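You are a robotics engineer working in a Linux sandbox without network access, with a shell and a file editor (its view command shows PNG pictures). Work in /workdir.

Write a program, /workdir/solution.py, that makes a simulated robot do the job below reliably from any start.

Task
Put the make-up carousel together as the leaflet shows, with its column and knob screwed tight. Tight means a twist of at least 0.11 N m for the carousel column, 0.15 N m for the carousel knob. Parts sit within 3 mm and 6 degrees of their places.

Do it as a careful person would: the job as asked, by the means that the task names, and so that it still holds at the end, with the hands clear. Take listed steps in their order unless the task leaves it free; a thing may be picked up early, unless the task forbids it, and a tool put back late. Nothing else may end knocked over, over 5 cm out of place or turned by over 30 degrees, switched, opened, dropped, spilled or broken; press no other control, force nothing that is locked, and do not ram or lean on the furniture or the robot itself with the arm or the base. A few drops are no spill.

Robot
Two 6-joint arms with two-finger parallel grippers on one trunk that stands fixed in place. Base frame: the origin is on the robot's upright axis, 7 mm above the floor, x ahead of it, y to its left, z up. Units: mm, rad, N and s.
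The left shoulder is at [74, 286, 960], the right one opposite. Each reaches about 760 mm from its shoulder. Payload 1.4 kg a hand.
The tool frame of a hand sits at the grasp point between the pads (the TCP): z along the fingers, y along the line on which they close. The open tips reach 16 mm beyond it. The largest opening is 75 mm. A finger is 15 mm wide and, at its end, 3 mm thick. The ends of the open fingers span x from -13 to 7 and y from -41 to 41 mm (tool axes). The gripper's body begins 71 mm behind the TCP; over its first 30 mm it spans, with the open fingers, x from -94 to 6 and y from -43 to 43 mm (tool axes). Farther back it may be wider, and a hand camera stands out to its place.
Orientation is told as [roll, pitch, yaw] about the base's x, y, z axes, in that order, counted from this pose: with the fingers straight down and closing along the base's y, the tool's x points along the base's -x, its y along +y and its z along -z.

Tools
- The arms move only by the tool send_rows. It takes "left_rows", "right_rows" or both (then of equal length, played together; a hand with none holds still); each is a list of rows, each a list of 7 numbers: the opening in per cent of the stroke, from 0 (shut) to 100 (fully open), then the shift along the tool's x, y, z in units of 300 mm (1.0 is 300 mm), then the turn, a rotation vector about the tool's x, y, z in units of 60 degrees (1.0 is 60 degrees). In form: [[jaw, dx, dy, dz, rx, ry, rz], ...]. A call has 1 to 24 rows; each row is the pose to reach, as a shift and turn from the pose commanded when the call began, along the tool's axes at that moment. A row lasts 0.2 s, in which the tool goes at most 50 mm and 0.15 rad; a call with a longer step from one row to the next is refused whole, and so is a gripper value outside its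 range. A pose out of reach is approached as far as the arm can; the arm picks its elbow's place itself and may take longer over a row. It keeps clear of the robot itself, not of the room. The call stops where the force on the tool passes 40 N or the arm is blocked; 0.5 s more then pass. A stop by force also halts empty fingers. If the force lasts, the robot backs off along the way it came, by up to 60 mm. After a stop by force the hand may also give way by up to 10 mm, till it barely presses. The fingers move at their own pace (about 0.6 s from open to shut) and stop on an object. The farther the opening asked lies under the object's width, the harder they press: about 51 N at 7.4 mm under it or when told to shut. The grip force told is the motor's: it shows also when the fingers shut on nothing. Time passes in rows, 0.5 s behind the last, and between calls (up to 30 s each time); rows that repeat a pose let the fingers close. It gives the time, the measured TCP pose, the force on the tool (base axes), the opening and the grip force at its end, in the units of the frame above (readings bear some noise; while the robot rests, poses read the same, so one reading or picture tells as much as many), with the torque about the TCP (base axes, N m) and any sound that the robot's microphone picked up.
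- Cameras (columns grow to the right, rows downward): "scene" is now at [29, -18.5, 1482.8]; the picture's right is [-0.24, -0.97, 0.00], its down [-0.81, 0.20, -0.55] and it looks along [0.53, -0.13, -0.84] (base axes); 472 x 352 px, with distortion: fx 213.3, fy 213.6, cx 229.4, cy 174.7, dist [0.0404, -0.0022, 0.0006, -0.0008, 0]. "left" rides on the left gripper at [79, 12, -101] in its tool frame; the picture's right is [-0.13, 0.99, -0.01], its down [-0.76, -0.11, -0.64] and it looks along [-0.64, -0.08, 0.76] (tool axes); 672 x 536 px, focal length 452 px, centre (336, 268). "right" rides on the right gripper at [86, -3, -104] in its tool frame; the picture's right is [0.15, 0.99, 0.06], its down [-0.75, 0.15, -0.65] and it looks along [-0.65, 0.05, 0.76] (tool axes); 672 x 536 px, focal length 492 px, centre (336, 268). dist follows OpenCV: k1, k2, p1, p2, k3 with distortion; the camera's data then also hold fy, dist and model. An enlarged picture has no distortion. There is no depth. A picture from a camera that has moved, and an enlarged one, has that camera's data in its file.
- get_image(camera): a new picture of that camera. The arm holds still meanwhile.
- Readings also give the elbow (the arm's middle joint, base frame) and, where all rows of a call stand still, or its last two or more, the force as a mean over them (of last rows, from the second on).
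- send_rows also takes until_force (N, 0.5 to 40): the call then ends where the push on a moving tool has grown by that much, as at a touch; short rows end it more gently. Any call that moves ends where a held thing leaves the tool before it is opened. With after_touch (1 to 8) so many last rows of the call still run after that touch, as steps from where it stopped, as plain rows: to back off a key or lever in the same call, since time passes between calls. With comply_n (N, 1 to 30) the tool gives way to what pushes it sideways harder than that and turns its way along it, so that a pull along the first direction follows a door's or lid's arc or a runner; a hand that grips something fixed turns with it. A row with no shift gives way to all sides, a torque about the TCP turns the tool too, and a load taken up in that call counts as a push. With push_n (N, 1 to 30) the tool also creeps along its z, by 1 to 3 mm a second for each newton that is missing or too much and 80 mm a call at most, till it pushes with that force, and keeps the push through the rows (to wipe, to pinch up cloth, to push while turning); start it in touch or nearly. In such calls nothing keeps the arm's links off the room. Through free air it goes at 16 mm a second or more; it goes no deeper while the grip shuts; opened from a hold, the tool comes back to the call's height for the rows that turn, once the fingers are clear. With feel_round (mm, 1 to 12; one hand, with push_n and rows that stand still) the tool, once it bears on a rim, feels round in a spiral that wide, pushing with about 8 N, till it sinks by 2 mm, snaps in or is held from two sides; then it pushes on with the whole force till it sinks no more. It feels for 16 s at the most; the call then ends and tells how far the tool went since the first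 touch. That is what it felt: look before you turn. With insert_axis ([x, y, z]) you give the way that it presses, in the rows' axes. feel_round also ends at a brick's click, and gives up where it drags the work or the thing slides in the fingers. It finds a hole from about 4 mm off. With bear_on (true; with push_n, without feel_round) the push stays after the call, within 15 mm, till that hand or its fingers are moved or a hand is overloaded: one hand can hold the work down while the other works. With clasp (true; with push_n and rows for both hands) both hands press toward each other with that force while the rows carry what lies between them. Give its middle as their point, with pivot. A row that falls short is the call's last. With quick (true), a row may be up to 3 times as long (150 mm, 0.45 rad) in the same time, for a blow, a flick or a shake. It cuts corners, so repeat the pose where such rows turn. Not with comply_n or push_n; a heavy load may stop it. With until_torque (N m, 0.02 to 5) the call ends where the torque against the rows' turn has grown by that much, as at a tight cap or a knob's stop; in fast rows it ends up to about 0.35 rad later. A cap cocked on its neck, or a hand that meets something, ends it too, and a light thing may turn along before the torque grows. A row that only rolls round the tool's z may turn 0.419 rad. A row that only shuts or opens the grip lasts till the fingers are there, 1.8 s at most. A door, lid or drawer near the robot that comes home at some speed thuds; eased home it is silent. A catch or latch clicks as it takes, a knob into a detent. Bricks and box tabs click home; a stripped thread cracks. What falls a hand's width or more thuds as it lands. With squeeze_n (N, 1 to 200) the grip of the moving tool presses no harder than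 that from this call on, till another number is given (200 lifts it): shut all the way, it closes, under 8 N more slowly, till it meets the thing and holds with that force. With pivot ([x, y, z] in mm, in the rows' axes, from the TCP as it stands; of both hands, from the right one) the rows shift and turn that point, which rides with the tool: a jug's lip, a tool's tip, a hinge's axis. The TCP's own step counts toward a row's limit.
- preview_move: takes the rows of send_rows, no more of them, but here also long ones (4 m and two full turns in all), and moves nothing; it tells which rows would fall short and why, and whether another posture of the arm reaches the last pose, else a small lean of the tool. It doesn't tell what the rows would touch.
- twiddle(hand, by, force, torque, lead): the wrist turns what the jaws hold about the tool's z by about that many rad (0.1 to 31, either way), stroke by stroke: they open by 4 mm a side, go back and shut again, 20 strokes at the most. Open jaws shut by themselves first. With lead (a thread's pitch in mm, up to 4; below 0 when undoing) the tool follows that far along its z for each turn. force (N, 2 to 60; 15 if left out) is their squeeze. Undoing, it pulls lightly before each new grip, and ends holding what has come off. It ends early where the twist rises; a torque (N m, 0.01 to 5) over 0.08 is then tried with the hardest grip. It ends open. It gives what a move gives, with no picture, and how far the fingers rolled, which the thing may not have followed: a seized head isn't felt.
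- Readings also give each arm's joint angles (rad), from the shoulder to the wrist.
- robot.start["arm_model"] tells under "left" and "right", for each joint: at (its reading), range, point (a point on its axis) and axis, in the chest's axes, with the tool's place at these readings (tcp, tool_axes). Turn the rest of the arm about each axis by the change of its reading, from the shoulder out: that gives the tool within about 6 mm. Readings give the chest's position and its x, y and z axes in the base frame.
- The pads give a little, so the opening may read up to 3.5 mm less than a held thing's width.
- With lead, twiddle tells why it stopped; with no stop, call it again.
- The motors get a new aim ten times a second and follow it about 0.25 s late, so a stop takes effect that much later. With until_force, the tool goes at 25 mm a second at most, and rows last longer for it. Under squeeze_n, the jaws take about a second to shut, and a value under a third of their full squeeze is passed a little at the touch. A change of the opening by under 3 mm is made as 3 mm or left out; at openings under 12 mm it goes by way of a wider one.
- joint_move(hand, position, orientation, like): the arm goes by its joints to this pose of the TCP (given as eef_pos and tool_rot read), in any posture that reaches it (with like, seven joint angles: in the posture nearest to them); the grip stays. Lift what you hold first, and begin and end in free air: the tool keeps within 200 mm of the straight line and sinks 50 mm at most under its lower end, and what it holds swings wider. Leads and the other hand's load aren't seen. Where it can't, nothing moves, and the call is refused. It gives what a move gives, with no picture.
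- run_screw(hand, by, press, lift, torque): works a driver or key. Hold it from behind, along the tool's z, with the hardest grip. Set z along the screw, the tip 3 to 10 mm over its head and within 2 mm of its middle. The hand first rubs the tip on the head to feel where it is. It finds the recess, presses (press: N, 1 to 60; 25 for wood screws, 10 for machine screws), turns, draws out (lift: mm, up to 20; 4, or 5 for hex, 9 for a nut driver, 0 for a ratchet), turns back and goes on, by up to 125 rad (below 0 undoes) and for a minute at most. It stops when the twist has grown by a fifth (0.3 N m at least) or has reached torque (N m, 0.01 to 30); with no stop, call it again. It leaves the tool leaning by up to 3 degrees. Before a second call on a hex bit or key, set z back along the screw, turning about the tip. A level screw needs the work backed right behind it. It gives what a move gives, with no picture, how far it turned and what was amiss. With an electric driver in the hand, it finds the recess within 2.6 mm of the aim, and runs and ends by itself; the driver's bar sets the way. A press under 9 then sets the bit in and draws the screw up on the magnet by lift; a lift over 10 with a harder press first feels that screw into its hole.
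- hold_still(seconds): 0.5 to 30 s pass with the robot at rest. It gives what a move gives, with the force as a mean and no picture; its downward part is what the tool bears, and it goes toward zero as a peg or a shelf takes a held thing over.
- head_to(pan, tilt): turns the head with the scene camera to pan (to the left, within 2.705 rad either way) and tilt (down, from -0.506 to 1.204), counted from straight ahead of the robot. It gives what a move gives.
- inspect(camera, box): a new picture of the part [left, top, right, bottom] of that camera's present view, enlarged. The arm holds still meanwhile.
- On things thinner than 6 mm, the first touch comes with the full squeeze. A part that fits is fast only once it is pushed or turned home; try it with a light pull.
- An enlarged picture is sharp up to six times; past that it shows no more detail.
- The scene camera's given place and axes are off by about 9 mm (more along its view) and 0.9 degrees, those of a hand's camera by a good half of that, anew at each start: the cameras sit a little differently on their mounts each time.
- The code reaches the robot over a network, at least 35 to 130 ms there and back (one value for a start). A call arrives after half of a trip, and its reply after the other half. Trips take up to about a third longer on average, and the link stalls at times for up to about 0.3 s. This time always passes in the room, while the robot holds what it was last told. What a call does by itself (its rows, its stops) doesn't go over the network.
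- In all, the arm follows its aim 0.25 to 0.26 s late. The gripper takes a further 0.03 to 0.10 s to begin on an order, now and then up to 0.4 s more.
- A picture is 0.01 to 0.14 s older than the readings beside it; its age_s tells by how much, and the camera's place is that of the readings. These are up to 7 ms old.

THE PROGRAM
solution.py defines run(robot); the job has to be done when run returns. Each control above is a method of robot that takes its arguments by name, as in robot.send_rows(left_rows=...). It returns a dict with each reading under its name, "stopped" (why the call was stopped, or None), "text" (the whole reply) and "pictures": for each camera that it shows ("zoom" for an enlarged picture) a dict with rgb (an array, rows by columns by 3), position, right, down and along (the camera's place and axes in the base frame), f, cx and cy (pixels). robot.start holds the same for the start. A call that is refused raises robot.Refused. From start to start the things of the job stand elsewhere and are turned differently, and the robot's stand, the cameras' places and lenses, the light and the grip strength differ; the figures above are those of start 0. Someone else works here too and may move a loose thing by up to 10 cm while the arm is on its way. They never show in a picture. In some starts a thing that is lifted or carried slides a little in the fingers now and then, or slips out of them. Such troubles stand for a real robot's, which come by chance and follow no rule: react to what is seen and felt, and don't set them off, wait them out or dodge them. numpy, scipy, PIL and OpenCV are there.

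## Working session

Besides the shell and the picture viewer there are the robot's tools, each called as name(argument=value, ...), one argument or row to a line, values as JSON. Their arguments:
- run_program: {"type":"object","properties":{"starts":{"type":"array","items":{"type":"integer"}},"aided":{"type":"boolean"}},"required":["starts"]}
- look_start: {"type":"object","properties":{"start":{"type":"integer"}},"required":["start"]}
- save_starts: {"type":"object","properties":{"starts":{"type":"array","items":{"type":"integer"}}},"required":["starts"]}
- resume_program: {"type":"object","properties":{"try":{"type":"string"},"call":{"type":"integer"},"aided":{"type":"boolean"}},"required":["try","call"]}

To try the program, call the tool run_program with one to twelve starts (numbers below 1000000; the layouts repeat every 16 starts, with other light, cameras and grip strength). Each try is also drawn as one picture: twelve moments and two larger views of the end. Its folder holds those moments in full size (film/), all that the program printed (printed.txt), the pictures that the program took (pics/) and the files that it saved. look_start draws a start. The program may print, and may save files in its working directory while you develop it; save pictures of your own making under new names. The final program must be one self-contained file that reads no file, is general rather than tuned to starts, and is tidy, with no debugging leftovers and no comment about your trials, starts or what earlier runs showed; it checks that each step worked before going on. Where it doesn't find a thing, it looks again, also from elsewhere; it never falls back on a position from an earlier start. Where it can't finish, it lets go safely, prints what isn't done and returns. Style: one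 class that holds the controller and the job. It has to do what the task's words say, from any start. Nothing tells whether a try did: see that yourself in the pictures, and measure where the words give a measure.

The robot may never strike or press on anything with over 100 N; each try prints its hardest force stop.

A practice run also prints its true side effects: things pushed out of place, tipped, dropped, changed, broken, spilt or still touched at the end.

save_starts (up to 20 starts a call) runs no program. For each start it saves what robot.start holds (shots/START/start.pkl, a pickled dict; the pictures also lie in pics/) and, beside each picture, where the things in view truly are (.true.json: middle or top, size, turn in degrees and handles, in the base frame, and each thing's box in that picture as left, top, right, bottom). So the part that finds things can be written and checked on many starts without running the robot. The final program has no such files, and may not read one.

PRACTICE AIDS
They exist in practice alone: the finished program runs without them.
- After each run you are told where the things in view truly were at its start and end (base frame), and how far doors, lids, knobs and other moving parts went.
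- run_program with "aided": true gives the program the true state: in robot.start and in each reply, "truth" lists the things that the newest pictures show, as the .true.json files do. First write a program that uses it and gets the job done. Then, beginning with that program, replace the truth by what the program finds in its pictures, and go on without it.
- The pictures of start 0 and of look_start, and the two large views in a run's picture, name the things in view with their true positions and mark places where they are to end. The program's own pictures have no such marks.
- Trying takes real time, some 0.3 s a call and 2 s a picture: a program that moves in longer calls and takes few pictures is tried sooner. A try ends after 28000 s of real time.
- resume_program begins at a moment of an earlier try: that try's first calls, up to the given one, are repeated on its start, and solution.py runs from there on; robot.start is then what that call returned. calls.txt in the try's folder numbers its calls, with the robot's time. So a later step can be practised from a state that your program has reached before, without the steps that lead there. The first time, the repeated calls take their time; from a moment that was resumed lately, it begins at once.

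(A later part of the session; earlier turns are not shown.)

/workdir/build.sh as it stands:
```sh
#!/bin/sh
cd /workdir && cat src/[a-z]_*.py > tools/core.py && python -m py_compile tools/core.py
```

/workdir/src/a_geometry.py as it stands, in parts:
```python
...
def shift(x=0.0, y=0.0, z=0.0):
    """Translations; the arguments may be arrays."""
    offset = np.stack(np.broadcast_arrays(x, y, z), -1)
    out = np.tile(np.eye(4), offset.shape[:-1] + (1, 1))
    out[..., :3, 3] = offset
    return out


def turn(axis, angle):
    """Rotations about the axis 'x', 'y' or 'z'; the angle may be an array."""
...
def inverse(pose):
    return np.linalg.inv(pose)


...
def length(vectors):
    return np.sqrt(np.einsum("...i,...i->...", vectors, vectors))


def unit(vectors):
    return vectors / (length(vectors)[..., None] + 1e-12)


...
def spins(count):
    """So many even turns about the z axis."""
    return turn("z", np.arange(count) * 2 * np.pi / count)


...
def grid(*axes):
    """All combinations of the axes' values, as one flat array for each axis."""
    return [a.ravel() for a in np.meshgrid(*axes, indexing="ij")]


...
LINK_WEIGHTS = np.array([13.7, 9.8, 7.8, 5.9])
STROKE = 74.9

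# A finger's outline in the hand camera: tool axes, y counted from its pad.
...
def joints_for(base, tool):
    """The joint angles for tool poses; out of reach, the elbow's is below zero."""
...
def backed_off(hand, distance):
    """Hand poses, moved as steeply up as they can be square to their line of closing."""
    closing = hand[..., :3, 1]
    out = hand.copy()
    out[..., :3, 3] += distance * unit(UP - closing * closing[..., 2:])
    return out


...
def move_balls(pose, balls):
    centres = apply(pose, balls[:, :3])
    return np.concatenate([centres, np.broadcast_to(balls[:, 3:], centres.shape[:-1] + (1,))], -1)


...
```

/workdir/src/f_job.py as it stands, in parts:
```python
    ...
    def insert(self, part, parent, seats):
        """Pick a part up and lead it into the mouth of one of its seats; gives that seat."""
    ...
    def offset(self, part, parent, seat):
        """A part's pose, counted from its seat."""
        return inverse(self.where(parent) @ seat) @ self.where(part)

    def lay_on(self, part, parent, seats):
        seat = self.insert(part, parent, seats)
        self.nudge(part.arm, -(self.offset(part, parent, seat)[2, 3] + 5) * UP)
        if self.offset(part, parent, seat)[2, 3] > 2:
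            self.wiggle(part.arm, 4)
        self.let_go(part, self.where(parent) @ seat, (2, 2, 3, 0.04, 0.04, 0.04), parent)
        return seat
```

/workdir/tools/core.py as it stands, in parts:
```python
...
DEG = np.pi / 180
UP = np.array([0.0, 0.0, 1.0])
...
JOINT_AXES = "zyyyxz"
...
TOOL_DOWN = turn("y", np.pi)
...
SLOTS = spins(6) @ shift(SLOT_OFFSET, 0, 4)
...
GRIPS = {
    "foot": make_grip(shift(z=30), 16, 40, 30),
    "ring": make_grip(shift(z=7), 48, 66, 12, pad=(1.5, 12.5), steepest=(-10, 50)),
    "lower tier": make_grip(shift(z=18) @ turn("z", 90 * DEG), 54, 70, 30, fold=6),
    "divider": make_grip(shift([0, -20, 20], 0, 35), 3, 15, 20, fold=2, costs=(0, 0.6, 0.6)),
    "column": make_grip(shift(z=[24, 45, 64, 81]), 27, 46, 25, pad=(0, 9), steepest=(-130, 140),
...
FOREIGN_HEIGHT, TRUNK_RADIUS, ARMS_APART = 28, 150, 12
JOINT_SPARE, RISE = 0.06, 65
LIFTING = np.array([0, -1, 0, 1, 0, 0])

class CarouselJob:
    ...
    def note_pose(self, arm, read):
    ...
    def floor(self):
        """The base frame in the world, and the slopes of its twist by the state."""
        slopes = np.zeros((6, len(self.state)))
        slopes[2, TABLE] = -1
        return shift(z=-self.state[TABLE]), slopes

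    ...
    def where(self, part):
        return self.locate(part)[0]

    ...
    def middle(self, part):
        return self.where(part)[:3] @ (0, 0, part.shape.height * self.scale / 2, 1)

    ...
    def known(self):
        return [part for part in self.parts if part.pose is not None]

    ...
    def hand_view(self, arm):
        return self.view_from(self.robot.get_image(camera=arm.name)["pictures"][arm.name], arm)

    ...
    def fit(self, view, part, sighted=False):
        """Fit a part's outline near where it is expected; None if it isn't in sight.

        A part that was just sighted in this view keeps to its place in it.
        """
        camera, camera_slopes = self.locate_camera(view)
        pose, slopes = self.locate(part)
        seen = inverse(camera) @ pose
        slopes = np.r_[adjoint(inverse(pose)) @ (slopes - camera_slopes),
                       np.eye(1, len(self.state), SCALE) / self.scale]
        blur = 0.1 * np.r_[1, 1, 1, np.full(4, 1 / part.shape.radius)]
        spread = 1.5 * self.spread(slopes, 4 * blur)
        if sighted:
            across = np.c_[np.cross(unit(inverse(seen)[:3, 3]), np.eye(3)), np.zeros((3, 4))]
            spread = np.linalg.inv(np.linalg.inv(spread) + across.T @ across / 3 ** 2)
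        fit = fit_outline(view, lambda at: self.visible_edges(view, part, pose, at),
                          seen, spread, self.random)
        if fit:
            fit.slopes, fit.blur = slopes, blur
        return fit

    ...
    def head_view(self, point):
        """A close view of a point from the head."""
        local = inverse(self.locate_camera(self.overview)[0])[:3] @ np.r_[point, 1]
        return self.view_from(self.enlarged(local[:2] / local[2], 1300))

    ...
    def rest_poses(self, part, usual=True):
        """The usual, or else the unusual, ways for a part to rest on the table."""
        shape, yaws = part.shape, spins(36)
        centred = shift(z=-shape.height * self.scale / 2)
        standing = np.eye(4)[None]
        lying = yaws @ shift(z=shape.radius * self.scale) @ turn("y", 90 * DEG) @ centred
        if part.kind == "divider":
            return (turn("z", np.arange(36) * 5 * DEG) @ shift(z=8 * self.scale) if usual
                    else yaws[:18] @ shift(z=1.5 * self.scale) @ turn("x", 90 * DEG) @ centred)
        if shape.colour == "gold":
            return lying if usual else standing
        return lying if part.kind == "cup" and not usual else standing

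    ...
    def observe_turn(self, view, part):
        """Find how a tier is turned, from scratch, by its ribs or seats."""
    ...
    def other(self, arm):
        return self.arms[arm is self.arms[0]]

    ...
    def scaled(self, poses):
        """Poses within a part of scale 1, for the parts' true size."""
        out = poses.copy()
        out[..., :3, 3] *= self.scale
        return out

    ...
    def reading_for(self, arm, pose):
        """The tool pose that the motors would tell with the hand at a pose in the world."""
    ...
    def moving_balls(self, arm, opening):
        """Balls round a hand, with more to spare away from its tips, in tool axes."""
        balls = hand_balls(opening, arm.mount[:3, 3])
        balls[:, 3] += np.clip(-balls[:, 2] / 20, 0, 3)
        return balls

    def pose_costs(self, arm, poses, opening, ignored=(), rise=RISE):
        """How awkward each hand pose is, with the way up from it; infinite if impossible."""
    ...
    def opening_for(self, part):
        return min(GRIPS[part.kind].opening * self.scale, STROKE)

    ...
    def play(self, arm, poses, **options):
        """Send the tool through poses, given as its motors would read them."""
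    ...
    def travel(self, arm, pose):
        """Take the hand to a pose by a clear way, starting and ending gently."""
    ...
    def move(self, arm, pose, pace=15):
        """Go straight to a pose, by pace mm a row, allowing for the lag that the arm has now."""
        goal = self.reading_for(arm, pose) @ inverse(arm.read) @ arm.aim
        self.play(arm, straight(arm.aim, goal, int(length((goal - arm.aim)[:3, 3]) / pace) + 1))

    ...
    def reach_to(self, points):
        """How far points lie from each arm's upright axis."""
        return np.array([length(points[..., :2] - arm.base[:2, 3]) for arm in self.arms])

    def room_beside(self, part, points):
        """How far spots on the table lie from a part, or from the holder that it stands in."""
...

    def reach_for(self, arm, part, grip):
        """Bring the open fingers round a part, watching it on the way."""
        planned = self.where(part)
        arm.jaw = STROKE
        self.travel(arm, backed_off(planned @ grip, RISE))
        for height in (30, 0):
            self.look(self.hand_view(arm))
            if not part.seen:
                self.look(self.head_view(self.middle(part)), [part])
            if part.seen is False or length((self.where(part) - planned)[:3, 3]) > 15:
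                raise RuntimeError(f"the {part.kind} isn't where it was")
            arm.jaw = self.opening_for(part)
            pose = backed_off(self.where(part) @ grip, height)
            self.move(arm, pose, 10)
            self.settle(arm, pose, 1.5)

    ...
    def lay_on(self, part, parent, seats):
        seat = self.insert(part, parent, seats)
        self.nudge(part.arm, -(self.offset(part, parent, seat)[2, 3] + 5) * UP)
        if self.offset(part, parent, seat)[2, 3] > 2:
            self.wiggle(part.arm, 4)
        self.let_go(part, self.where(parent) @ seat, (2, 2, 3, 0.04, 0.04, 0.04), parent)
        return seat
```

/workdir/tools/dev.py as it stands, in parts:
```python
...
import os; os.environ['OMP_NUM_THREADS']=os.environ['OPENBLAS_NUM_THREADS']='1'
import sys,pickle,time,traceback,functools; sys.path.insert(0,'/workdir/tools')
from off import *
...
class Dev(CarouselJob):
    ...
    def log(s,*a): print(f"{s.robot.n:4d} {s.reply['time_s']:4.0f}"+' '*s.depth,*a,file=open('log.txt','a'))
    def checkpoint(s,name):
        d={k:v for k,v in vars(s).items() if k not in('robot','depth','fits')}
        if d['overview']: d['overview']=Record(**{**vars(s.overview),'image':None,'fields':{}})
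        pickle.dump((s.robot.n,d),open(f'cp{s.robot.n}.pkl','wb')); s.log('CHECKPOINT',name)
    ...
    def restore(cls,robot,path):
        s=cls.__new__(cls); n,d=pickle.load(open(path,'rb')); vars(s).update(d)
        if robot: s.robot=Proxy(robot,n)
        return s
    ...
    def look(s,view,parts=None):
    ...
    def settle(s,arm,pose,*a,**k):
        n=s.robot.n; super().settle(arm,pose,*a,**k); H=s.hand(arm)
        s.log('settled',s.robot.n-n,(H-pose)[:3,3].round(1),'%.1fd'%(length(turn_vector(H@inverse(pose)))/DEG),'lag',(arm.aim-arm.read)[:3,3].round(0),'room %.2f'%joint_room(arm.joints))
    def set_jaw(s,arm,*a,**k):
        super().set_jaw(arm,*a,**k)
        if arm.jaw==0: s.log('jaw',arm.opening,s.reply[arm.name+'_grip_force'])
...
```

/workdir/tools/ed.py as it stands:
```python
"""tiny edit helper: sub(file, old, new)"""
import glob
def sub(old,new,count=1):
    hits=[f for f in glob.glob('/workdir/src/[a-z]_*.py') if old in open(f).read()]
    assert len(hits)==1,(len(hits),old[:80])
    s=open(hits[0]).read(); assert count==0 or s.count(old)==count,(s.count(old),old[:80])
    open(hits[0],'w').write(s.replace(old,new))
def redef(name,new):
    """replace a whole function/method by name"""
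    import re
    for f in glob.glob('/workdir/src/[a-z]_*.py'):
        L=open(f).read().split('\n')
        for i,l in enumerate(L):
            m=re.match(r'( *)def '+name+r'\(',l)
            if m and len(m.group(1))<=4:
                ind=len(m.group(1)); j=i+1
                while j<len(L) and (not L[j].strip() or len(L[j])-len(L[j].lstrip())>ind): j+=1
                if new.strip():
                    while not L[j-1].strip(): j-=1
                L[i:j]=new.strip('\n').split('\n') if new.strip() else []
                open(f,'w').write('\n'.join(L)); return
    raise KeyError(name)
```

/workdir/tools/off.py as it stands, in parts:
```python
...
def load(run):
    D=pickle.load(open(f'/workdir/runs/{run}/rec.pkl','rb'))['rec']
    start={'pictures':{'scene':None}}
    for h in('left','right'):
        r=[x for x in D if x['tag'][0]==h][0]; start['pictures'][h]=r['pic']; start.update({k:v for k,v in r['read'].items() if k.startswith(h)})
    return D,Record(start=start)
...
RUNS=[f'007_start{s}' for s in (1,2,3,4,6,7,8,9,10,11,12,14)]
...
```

View /workdir/tmp/m.png

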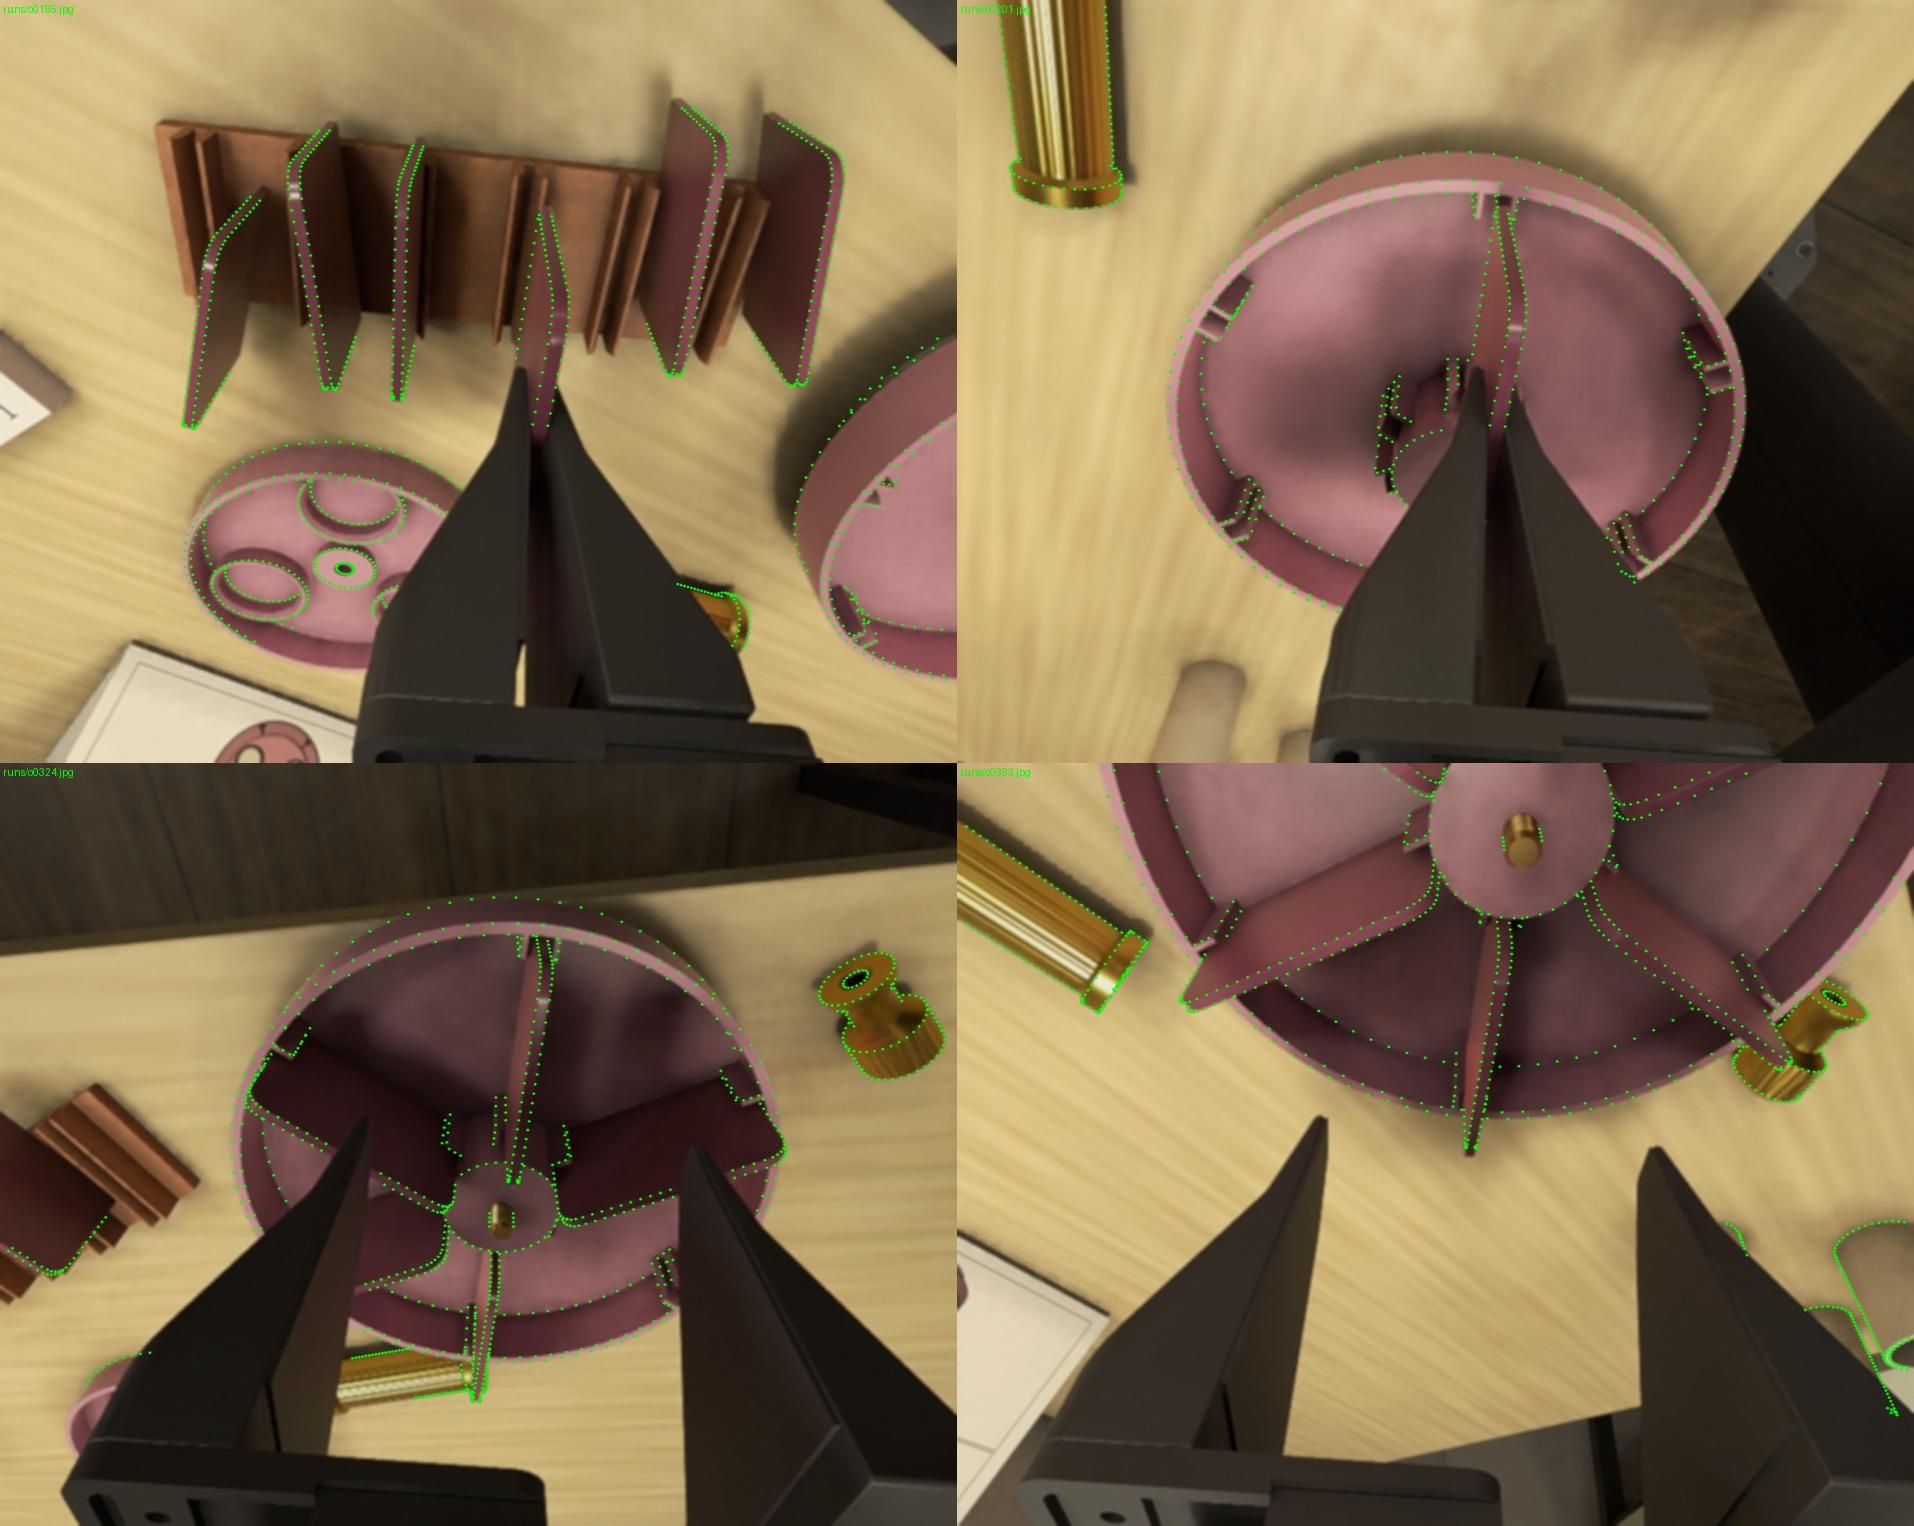

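```bash
cd /workdir && cat > tmp/e.py <<'E'
import sys; sys.path.insert(0,'tools')
from ed import *
sub('''        if sighted:
            across''','''        if part.kind == "divider":
            # Seen edge on, a plate tells little of how it lies within its own plane.
            blur[[0, 2, 4]] *= 1 + 1.5 / max(abs(unit(inverse(seen)[:3, 3])[1]), 0.15) ** 2
        if sighted:
            across''')
E
python tmp/e.py
cat >> src/f_job.py <<'E'

    # ------------------------------------------------------------ screwing

    def plan_strokes(self, part):
        """The arm that can turn a part farthest, and its grips along that stroke, clockwise."""
        grip, best = GRIPS[part.kind], (0, None, None)
        contact = self.scaled(grip.contacts[-1, 0])
        for arm, hand in itertools.product(self.arms, grip.hands[grip.hands[:, 2, 2] < -0.6]):
            grips = spins(48)[::-1] @ contact @ hand
            good = np.isfinite(self.pose_costs(arm, self.where(part) @ grips, self.opening_for(part),
                                               (part, self.other(arm)), 40))
            for first in np.flatnonzero(good & ~np.roll(good, 1)):
                count = np.roll(good, -first).argmin()
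                worth = count * hand[2, 2] ** 2
                if worth > best[0]:
                    best = (worth, arm, np.roll(grips, -first, 0)[:count])
        if best[0] < 2:
            raise RuntimeError(f"no arm can turn the {part.kind}")
        return best[1:]

    def brace_poses(self, arm):
        """Hand poses with the shut fingertips between two dividers, and their costs."""
        sector, veer, lean, spin = np.multiply(
            grid(range(38, 360, 60), (-30, -15, 0, 15), (40, 50, 60), range(0, 360, 30)), DEG)
        tier = self.where(self.lower)
        poses = (tier @ turn("z", sector) @ self.scaled(shift(BRACE_RADIUS, 0, 29)) @ turn("z", veer)
                 @ turn("y", lean) @ turn("z", spin) @ TOOL_DOWN @ shift(z=-16))
        balls = move_balls(inverse(tier) @ poses, self.moving_balls(arm, 0))
        # The space above the carousel belongs to the hand that screws.
        intrusion = (np.minimum(160 - length(balls[..., :2]), balls[..., 2] - 140) + balls[..., 3])
        costs = (self.pose_costs(arm, poses, 0, (self.other(arm),)) + abs(veer + 15 * DEG)
                 + 0.3 * (1 + np.sin(spin)) + 0.03 * np.maximum(intrusion.max(1), 0))
        return poses, costs

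    def brace(self, arm):
        """Put the fingers between two dividers, so that the carousel can't turn along."""
        poses, costs = self.brace_poses(arm)
        if np.isinf(costs.min()):
            raise RuntimeError("there is no room to hold the carousel")
        pose, arm.jaw = poses[costs.argmin()], 0
        self.travel(arm, backed_off(pose, RISE))
        self.look(self.hand_view(arm))
        self.move(arm, pose, 10)
        self.settle(arm, pose, 2)

    def joint_loads(self, arm, force, torque, point):
        """What a force at a point and a torque ask of each joint, in units of its friction."""
        frames = self.floor()[0] @ np.array(arm.frames[:6])
        axes = frames[np.arange(6), :3, ["xyz".index(axis) for axis in JOINT_AXES]]
        return (axes * (torque + np.cross(point - frames[:, :3, 3], force) / 1000)).sum(1) / FRICTIONS

    def felt(self, arm, force, torque, point):
        """How many times a given load an arm bears, judged by its joints' torques."""
        tcp = (self.floor()[0] @ arm.read)[:3, 3]
        loads = self.joint_loads(arm, np.array(self.reply[arm.name + "_force"]),
                                 np.array(self.reply[arm.name + "_wrist_torque"]), tcp)
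        pattern = self.joint_loads(arm, force, torque, point + tcp - self.hand(arm)[:3, 3])
        return loads @ pattern / (pattern @ pattern)

    def twists(self, arm):
        """The twist on the carousel as felt by the arm that screws and by the one that holds."""
        holder, axis = self.other(arm), self.where(self.lower)[:3, 3]
        tip = self.hand(holder)[:3] @ (0, 0, 14, 1)
        lever = (tip - axis) * (1, 1, 0) / 1000
        return (self.felt(arm, 0 * UP, UP, axis),
                self.felt(holder, np.cross(lever, UP) / (lever @ lever), 0 * UP, tip))

    def sweep(self, arm, poses, depth=0):
        """Take the hand through poses, keeping its lag in height and losing the rest."""
        lag = (arm.aim - arm.read)[:3, 3]
        fades = np.linspace(1, 0, len(poses))
        self.play(arm, [shift(*lag[:2] * fade, -2 - depth) @ self.reading_for(arm, pose)
                        for pose, fade in zip(poses, fades)])
E
python - <<'E'
import sys; sys.path.insert(0,'/workdir/tools')
from ed import *
sub("STROKE = 74.9\n","FRICTIONS = np.array([0.5, 0.9, 0.8, 0.09, 0.08, 0.07])\nSTROKE = 74.9\n")
sub("JOINT_SPARE, RISE = 0.06, 65\n","JOINT_SPARE, RISE, BRACE_RADIUS = 0.06, 65, 70\n")
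sub("def reach_for(self, arm, part, grip):","def reach_for(self, arm, part, grip, rise=RISE):")
sub("backed_off(planned @ grip, RISE))\n        for height in (30, 0):","backed_off(planned @ grip, rise))\n        for height in (0.45 * rise, 0):")
E
./build.sh
cat > solution.py <<'E'
import sys; sys.path.insert(0,'/workdir/tools')
from dev import *
def run(robot):
    j=Dev.restore(robot,'/workdir/runs/014_start9/cp362.pkl')
    try:
        p=j.column; s=j.lay_on(p,j.lower,shift(z=[36])); j.offset(p,j.lower,s)
        a,G=j.plan_strokes(p); b=j.other(a); j.log(a.name,len(G),G[0][2,2])
        j.brace(b); j.reach_for(a,p,G[0],40)
        def st(tag):
            T={t['name']:t for t in j.robot.get_image(camera='scene')['truth']}
            r=j.reply; j.log(tag,'tw %.3f %.3f'%j.twists(a),r[a.name+'_wrist_torque'][2],(a.read-a.aim)[:3,3].round(),(b.read-b.aim)[:3,3].round(),a.joints[5].round(2),[(T[n]['centre'],T[n]['yaw']) for n in ('carousel column','lower carousel tier') if n in T],[l for l in r['text'].split('\n') if not l.startswith(('left','right','time','chest','head'))])
        j.checkpoint('braced'); st('start')
        for k in range(11):
            j.set_jaw(a,0,8); j.sweep(a,j.where(p)@G[1:],2); st('cw')
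            if j.twists(a)[1]>.1: break
            j.play(a,[a.read]); j.set_jaw(a,45); j.sweep(a,j.where(p)@G[-2::-1]); v=j.hand_view(a); j.observe_turn(v,j.lower) if 0 else 0
            p.pose=p.pose@shift(z=-1.25*len(G)/48); j.settle(a,j.where(p)@G[0],1.5)
        j.sweep(a,j.where(p)@G[-2:-5:-1]); st('relax'); j.set_jaw(a,45); j.sweep(a,j.where(p)@G[-5::-1]); j.checkpoint('seated'); st('free')
        j.set_jaw(a,0,50); j.head_view(j.middle(p)); j.robot.get_image(camera=b.name)
        for k in range(1,22):
            j.sweep(a,(j.where(p)@turn('z',-4*k*DEG)@G[0])[None],5); st(4*k)
    except Exception: j.log(traceback.format_exc())
E
```

```text
(no output)
```

resume_program(
  try="014_start9",
  call=362,
  aided=true,
)

```text
start 9: the program ran to its end; ended at 646 s after 117 calls; force stops 0; side effects: spin pole is still touched; picture: runs/015_start9/film.png
truly, at the start (base frame, mm): carousel foot middle [554.0, -35.0, 761.0], turned -35.0 degrees; ball ring middle [368.0, 106.0, 742.0], turned 3.0 degrees; lower carousel tier middle [605.0, 216.0, 761.0], turned -175.0 degrees; carousel divider middle [361.0, -284.0, 770.0], turned -144.0 degrees; carousel divider middle [373.0, -315.0, 770.0], turned -151.0 degrees; carousel divider middle [409.0, -350.0, 770.0], turned 23.0 degrees; carousel divider middle [423.0, -382.0, 770.0], turned -157.0 degrees; carousel divider middle [430.0, -406.0, 770.0], turned -151.0 degrees; carousel divider middle [465.0, -430.0, 770.0], turned -172.0 degrees; upper carousel tier middle [600.0, -339.0, 747.0], turned -133.0 degrees; brush cup middle [366.0, 206.0, 767.0], turned 61.0 degrees; brush cup middle [441.0, 151.0, 767.0], turned -61.0 degrees; brush cup middle [417.0, 275.0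, 767.0], turned -47.0 degrees; carousel column middle [371.0, -120.0, 752.0], turned 143.0 degrees; carousel knob middle [379.0, -45.0, 751.0], turned -145.0 degrees; divider holder middle [416.0, -366.0, 748.0], turned -67.0 degrees
truly, at the end (base frame, mm): carousel foot middle [382.0, -111.0, 761.0], turned -40.0 degrees; lower carousel tier middle [381.0, -111.0, 789.0], turned 81.0 degrees; carousel divider middle [389.0, -54.0, 792.0], turned -99.0 degrees; carousel divider middle [433.0, -89.0, 796.0], turned -158.0 degrees; carousel divider middle [372.0, -166.0, 796.0], turned 82.0 degrees; carousel divider middle [425.0, -146.0, 798.0], turned 141.0 degrees; carousel divider middle [336.0, -75.0, 790.0], turned 141.0 degrees; carousel divider middle [328.0, -131.0, 792.0], turned -158.0 degrees; upper carousel tier middle [600.0, -339.0, 747.0], turned -133.0 degrees; brush cup middle [366.0, 206.0, 767.0], turned 61.0 degrees; brush cup middle [441.0, 151.0, 767.0], turned -61.0 degrees; brush cup middle [417.0, 275.0, 767.0], turned -47.0 degrees; carousel column middle [377.0, -108.0, 856.0], turned 62.0 degrees; carousel knob middle [357.0, 30.0, 751.0], turned -56.0 degrees; divider holder middle [416.0, -365.0, 748.0], turned -67.0 degrees
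truly, parts that move: pink gift box right front ear turns from 90 (shut) to 0 (open) degrees: -0 at the start, -0 to -0 on the way, -0 at the end
```

```bash
cd /workdir && ls runs | tail -1; cat runs/015*/log.txt | grep -v "take\|pick\|bring_over\|insert\|jaw\|settled" | cut -c1-190
```

```text
015_start9
 362  446 lay_on column lower tier #1
 362  446     reach_for right column [-6.9  0.  71.3]
 364  452      look r 2.1  foo43 low47 div52 div46 div58 col52 cup57 cup55 cup61
 369  457      look r 0.9  foo51 div68 col56 cup68 cup71 cup51
 376  465     look r 0.6  foo!42 div50 div59 div55 div62 col*56 cup59
 379  472   look r 0.4  low69 div60 div57 div53 div43 div56(2.6,0d) col*66 kno50
 380  472   look H  col*65 low71
 383  474   look r 0.6  low72 div60 div59 div45 div49 div60 col*71 kno51
 384  474   look H  col*69 low71
 388  479   offset column [ 0.8  0.3  5.2 -0.2  0.1 -0. ]
 388  479  offset column [ 0.8  0.3  5.2 -0.2  0.1 -0. ]
 389  481  offset column [ 4.2  0.4  4.3 -0.1 -1.5  0.1]
 389  481  wiggle right 4
 390  486  let_go column [ 393.5 -112.6   62.6] [2,2,3,0.04,0.04,0.04] lower tier
 395  491   look r 1.0  low61 div56(9.7,1d) div47 div52 div55 div44 div52 col68(5.7,0d) kno50 cup58
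 395  491 offset column [ 0.2 -0.1  5.7 -0.1 -0.1 -0.1]
 395  491 right 32 -1.0
 395  491 brace left
 397  496  look l 1.2  low56 div53 div71 div49 div51 div60 col56(1.4,0d) upp56 kno60
 399  500 reach_for right column [-0.  -0.  91.9] 40
 402  508  look r 0.3  low58 div58(8.0,0d) div61 div48 div53 div61 col63 kno65 cup54
 406  511  look r 0.4  low61 div63 div57 div50 div55 div64 col57 kno58
 408  513 CHECKPOINT braced
 409  513 start tw 0.243 -0.010 0.04 [ 1. -0. -1.] [ 2. -1.  3.] -1.88 [([388.0, -113.0, 859.0], -75.0), ([388.0, -113.0, 787.0], 106.0)] []
 413  523 cw tw 0.249 -0.011 0.08 [ 0. -1.  1.] [ 2. -1.  3.] 1.95 [([388.0, -113.0, 858.0], 52.0), ([388.0, -113.0, 787.0], 90.0)] []
 424  544 cw tw 0.030 -0.103 0.07 [-0.  1.  3.] [ 2. -1.  3.] 1.95 [([388.0, -113.0, 858.0], -179.0), ([388.0, -113.0, 787.0], 90.0)] []
 436  565 cw tw -0.078 -0.055 0.1 [ 0. -2.  4.] [ 2. -1.  3.] 1.94 [([388.0, -113.0, 857.0], -42.0), ([388.0, -113.0, 787.0], 90.0)] []
 447  585 cw tw 0.069 0.050 0.08 [-0. -0.  2.] [ 2. -1.  3.] 1.95 [([388.0, -113.0, 856.0], 86.0), ([388.0, -113.0, 787.0], 90.0)] []
 458  605 cw tw -0.032 -0.007 0.07 [0. 1. 4.] [ 2. -1.  3.] 1.95 [([388.0, -113.0, 855.0], -144.0), ([388.0, -113.0, 787.0], 90.0)] []
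 470  626 cw tw 0.010 0.073 0.16 [-5. -2.  0.] [ 7. -2.  3.] 1.93 [([382.0, -110.0, 855.0], 60.0), ([382.0, -111.0, 787.0], 80.0)] []
 479  646 Traceback (most recent call last):
  File "solution.py", line 14, in run
                      ~~~~~~~^^^^^^^^^^^^^^^^^^^^^^
  File "/workdir/tools/core.py", line 1689, in sweep
    self.play(arm, [shift(*lag[:2] * fade, -2 - depth) @ self.reading_for(arm, pose)
    ~~~~~~~~~^^^^^^^^^^^^^^^^^^^^^^^^^^^^^^^^^^^^^^^^^^^^^^^^^^^^^^^^^^^^^^^^^^^^^^^
                    for pose, fade in zip(poses, fades)])
                    ^^^^^^^^^^^^^^^^^^^^^^^^^^^^^^^^^^^^^
  File "/workdir/tools/core.py", line 1309, in play
    raise RuntimeError(f"the {arm.name} arm was stopped: {self.reply['stopped']}")
RuntimeError: the right arm was stopped: stopped in row 24 (right hand): the held thing left the tool; the commanded pose is now the measured one
```

```bash
cd /workdir
cat > tmp/e.py <<'E'
import sys; sys.path.insert(0,'tools')
from ed import *
redef('plan_strokes','''
    def plan_stroke(self, arm, part):
        """The grips on a part along the longest clockwise stroke that an arm has room for."""
        grip, best, best_worth = GRIPS[part.kind], None, 1
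        contact = self.scaled(grip.contacts[-1, 0])
        for hand in grip.hands[grip.hands[:, 2, 2] < -0.6]:
            grips = spins(48)[::-1] @ contact @ hand
            good = np.isfinite(self.pose_costs(arm, self.where(part) @ grips, self.opening_for(part),
                                               (part,), -8))
            for first in np.flatnonzero(good & ~np.roll(good, 1)):
                count = np.roll(good, -first).argmin()
                if count * hand[2, 2] ** 2 > best_worth:
                    best, best_worth = np.roll(grips, -first, 0)[:count], count * hand[2, 2] ** 2
        if best is None:
            raise RuntimeError(f"there is no room to turn the {part.kind}")
        return best
''')
redef('brace_poses','''
    def plan_brace(self, arm):
        """A divider to hold the carousel by, and a grip on it that leans far outward."""
        dividers = [part for part in self.parts if part.kind == "divider"]
        spin, depth, tilt = grid((0, np.pi), (-20, -10, 10, 20), np.r_[-55:-30:5, 45:80:5] * DEG)
        grips = (self.scaled(shift(depth, 0, 38)) @ turn("z", spin) @ TOOL_DOWN @ turn("y", -tilt)
                 @ shift(1.5, 0, -10))
        poses = np.array([self.where(part) @ grips for part in dividers])
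        balls = move_balls(inverse(self.where(self.lower)) @ poses, self.moving_balls(arm, 0))
        # The space above the carousel belongs to the hand that screws.
        intrusion = (np.minimum(160 - length(balls[..., :2]), balls[..., 2] - 100) + balls[..., 3])
        costs = self.pose_costs(arm, poses, 20, (self.other(arm),), 40) + 0.03 * intrusion.max(-1)
        if np.isinf(costs.min()):
            raise RuntimeError("there is no room to hold the carousel")
        which, way = np.unravel_index(costs.argmin(), costs.shape)
        return dividers[which], grips[way]
''')
redef('brace','''
    def brace(self, arm):
        """Pinch a divider, so that the carousel can't turn along."""
        divider, grip = self.plan_brace(arm)
        self.reach_for(arm, divider, grip, 40)
        self.set_jaw(arm, 0, 45)
''')
redef('joint_loads',''); redef('felt','')
redef('twists','''
    def twist_on(self, arm):
        """The clockwise twist that an arm's springy joints put on the carousel, in N m."""
        frames = self.hand(arm) @ inverse(arm.read) @ np.array(arm.frames[:6])
        axes = frames[np.arange(6), :3, ["xyz".index(axis) for axis in JOINT_AXES]]
        levers = (self.middle(self.lower) - frames[:, :3, 3]) / 1000
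        torques = STIFFNESS * (joints_for(arm.base, arm.aim) - arm.joints)
        return -np.linalg.solve(np.c_[np.cross(axes, levers), axes], torques)[5]
''')
sub("FRICTIONS = np.array([0.5, 0.9, 0.8, 0.09, 0.08, 0.07])","STIFFNESS = np.array([80, 80, 80, 10, 10, 10])")
sub("JOINT_SPARE, RISE, BRACE_RADIUS = 0.06, 65, 70\n","JOINT_SPARE, RISE = 0.06, 65\n")
E
python tmp/e.py; ./build.sh
cat > tmp/p3.py <<'E'
import sys; sys.path.insert(0,'tools')
from off import *
from multiprocessing import Pool
def f(run):
    j=pickle.load(open(f'tmp/job{run[9:]}.pkl','rb')); s=j.scale
    for p in j.known():
        if p is not j.foot and j.room_beside(p,j.spot[None])[0]-94*j.scale<10: p.pose=None
    j.foot.pose=shift(*j.spot); j.ring.pose=None; out=f'{run[9:]:2} {j.reach_to(j.spot).round()} '
    for d,S in zip([p for p in j.parts if p.kind=='divider'],j.scaled(SLOTS)): d.pose=S; d.parent=j.lower
    j.column.pose=shift(z=41*s); j.column.parent=j.lower
    a=j.arms[j.reach_to(j.spot).argmin()]; b=j.other(a)
    for part in (j.column,j.knob):
        if part is j.knob:
            j.column.pose=shift(z=36*s); j.upper.pose=shift(z=120*s); j.knob.pose=shift(z=135*s); j.upper.parent=j.knob.parent=j.lower; out+=' |'
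        for yaw in range(0,60,15):
            j.lower.pose=shift(*j.spot)@shift(z=25*s)@turn('z',yaw*DEG)
            try:
                d,g=j.plan_brace(b); H=j.where(d)@g; j.note_pose(b,j.reading_for(b,H)); b.opening=3
                v=j.middle(d)-j.spot; out+=f' [{np.arctan2(v[1],v[0])/DEG%360:.0f} t{np.arcsin(-H[2,0])/DEG:.0f}'
                G=j.plan_stroke(a,part); out+=f' n{len(G)} t{np.arcsin(-G[0][2,0])/DEG:.0f}]'
            except RuntimeError as e: out+=' XX'
    return out
for o in Pool(2).map(f,RUNS): print(o)
E
python tmp/p3.py
```

```text
1  [546. 481.]  [180 t70 n25 t10] [195 t-55 n14 t10] [90 t70 n25 t10] [105 t70 n25 t10] | [180 t70 n18 t20] [195 t-55 n18 t20] [90 t70 n18 t20] [105 t70 n18 t20]
2  [556. 440.]  [180 t70 n32 t0] [195 t-55 n32 t0] [90 t70 n32 t0] [165 t70 n32 t0] | [180 t70 n31 t10] [195 t-55 n31 t10] [90 t70 n31 t10] [165 t70 n31 t10]
3  [511. 429.]  [120 t70 n32 t0] [195 t-55 n32 t0] [90 t70 n32 t0] [105 t70 n32 t0] | [120 t70 n30 t10] [195 t-55 n30 t10] [90 t70 n30 t10] [105 t70 n30 t10]
4  [449. 528.]  [240 t70 n32 t0] [255 t70 n32 t0] [210 t70 n32 t0] [165 t-55 n32 t0] | [240 t70 n31 t10] [255 t70 n31 t10] [210 t70 n31 t10] [165 t-55 n31 t10]
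6  [478. 468.]  [120 t70 n31 t10] [195 t-55 n31 t10] [210 t-55 n31 t10] [105 t75 n31 t10] | [120 t70 n20 t20] [195 t-55 n20 t20] [210 t-55 n20 t20] [105 t75 n20 t20]
7  [556. 440.]  [180 t75 n32 t0] [195 t-55 n32 t0] [150 t75 n32 t0] [165 t75 n32 t0] | [180 t75 n26 t10] [195 t-55 n26 t10] [90 t75 n26 t10] [165 t75 n26 t10]
8  [494. 431.]  [120 t70 n32 t0] [75 t-55 n31 t10] [90 t70 n32 t0] [105 t70 n32 t0] | [120 t70 n31 t10] [75 t-55 n31 t10] [90 t70 n31 t10] [105 t70 n31 t10]
9  [530. 383.]  [60 t-55 n31 t10] [195 t-55 n32 t0] [90 t70 n32 t0] [105 t70 n32 t0] | [60 t-55 n32 t0] [195 t-55 n32 t0] [90 t70 n32 t0] [105 t70 n32 t0]
10 [517. 458.]  [120 t70 n30 t10] [195 t-55 n15 t10] [210 t-55 n13 t0] [165 t70 n30 t10] | [120 t70 n27 t10] [195 t-55 n27 t10] [210 t-55 n27 t10] [165 t70 n27 t10]
11 [543. 507.]  [120 t75 n19 t20] [75 t-55 n19 t20] [210 t-55 n8 t20] [165 t75 n19 t20] | [120 t75 n18 t30] [75 t-55 n18 t30] [210 t-55 n18 t30] [165 t75 n18 t30]
12 [542. 386.]  [60 t-55 n31 t10] [195 t-55 n32 t0] [150 t70 n32 t0] [105 t70 n32 t0] | [60 t-55 n32 t0] [195 t-55 n32 t0] [150 t70 n32 t0] [105 t70 n32 t0]
14 [424. 516.]  [180 t65 n31 t10] [195 t65 n31 t10] [210 t65 n31 t10] [165 t-55 n32 t0] | [180 t70 n32 t0] [255 t70 n32 t0] [210 t70 n32 t0] [165 t-55 n32 t0]
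```

```bash
cd /workdir && python - <<'E'
import sys; sys.path.insert(0,'/workdir/tools')
from ed import *
sub("costs = self.pose_costs(arm, poses, 20, (self.other(arm),), 40) + 0.03 * intrusion.max(-1)","costs = (self.pose_costs(arm, poses, 20, (self.other(arm),), 40)\n                 + 0.03 * intrusion.max(-1) + (tilt < 0))")
sub("if self.offset(part, parent, seat)[2, 3] > 2:","if self.offset(part, parent, seat)[2, 3] > 2 and part.shape.colour != 'gold':")
E
./build.sh
cat > solution.py <<'E'
import sys; sys.path.insert(0,'/workdir/tools')
from dev import *
def run(robot):
    j=Dev.restore(robot,'/workdir/runs/014_start9/cp362.pkl')
    try:
        p=j.column; s=j.lay_on(p,j.lower,shift(z=[36])); j.offset(p,j.lower,s); j.checkpoint('on')
        b,a=j.arms; j.brace(b); G=j.plan_stroke(a,p); j.log(a.name,len(G),G[0][2,2])
        j.reach_for(a,p,G[0],40)
        def st(tag):
            T={t['name']:t for t in j.robot.get_image(camera='scene')['truth']}
            L=lambda a:((joints_for(a.base,a.aim)-a.joints)*1000).round().astype(int)
            r=j.reply; j.log(tag,'tw %.2f %.2f'%(j.twist_on(a),j.twist_on(b)),r[a.name+'_wrist_torque'][2],r[b.name+'_wrist_torque'][2],L(a),L(b),[(T[n]['centre'],T[n]['yaw']) for n in ('carousel column','lower carousel tier') if n in T],[l for l in r['text'].split('\n') if not l.startswith(('left','right','time','chest','head'))])
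        def sweep(*x):
            try: j.sweep(a,*x)
            except RuntimeError as e: j.log(e)
        st('start')
        for k in range(9):
            j.set_jaw(a,0,8); sweep(j.where(p)@G[1:],2); st('cw')
            if j.reply['right_wrist_torque'][2]>.16: break
            j.play(a,[a.read]); j.set_jaw(a,45); sweep(j.where(p)@G[-2::-1])
            p.pose=p.pose@shift(z=-1.25*len(G)/48); j.settle(a,j.where(p)@G[0],1.5)
        j.play(a,[a.read]); st('relax'); j.set_jaw(a,45); sweep(j.where(p)@G[-2::-1]); j.checkpoint('seated'); st('free')
        j.head_view(j.middle(p)); j.robot.get_image(camera=b.name); k=0
        for sq in (6,8,12,16,24,36,50):
            j.set_jaw(a,0,sq)
            for _ in range(3):
                k+=1; sweep((j.where(p)@turn('z',-8*k*DEG)@G[0])[None],2); st(8*k)
    except Exception: j.log(traceback.format_exc())
E
```

```text
(no output)
```

resume_program(
  try="014_start9",
  call=362,
  aided=true,
)

```text
start 9: the program ran to its end; ended at 654 s after 150 calls; force stops 0; side effects: spin fin is still touched; spin pole is still touched; picture: runs/016_start9/film.png
truly, at the start (base frame, mm): carousel foot middle [554.0, -35.0, 761.0], turned -35.0 degrees; ball ring middle [368.0, 106.0, 742.0], turned 3.0 degrees; lower carousel tier middle [605.0, 216.0, 761.0], turned -175.0 degrees; carousel divider middle [361.0, -284.0, 770.0], turned -144.0 degrees; carousel divider middle [373.0, -315.0, 770.0], turned -151.0 degrees; carousel divider middle [409.0, -350.0, 770.0], turned 23.0 degrees; carousel divider middle [423.0, -382.0, 770.0], turned -157.0 degrees; carousel divider middle [430.0, -406.0, 770.0], turned -151.0 degrees; carousel divider middle [465.0, -430.0, 770.0], turned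 -172.0 degrees; upper carousel tier middle [600.0, -339.0, 747.0], turned -133.0 degrees; brush cup middle [366.0, 206.0, 767.0], turned 61.0 degrees; brush cup middle [441.0, 151.0, 767.0], turned -61.0 degrees; brush cup middle [417.0, 275.0, 767.0], turned -47.0 degrees; carousel column middle [371.0, -120.0, 752.0], turned 143.0 degrees; carousel knob middle [379.0, -45.0, 751.0], turned -145.0 degrees; divider holder middle [416.0, -366.0, 748.0], turned -67.0 degrees
truly, at the end (base frame, mm): carousel foot middle [387.0, -113.0, 761.0], turned -36.0 degrees; lower carousel tier middle [386.0, -112.0, 787.0], turned 103.0 degrees; carousel divider middle [373.0, -56.0, 793.0], turned -77.0 degrees; carousel divider middle [428.0, -73.0, 792.0], turned -137.0 degrees; carousel divider middle [399.0, -168.0, 793.0], turned 103.0 degrees; carousel divider middle [441.0, -130.0, 792.0], turned 163.0 degrees; carousel divider middle [332.0, -95.0, 792.0], turned 163.0 degrees; carousel divider middle [345.0, -151.0, 793.0], turned -137.0 degrees; upper carousel tier middle [600.0, -339.0, 747.0], turned -133.0 degrees; carousel column middle [387.0, -112.0, 855.0], turned 83.0 degrees; carousel knob middle [357.0, 30.0, 751.0], turned -56.0 degrees; divider holder middle [416.0, -365.0, 748.0], turned -67.0 degrees
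truly, parts that move: pink gift box right front ear turns from 90 (shut) to 0 (open) degrees: -0 at the start, -0 to -0 on the way, -0 at the end
```

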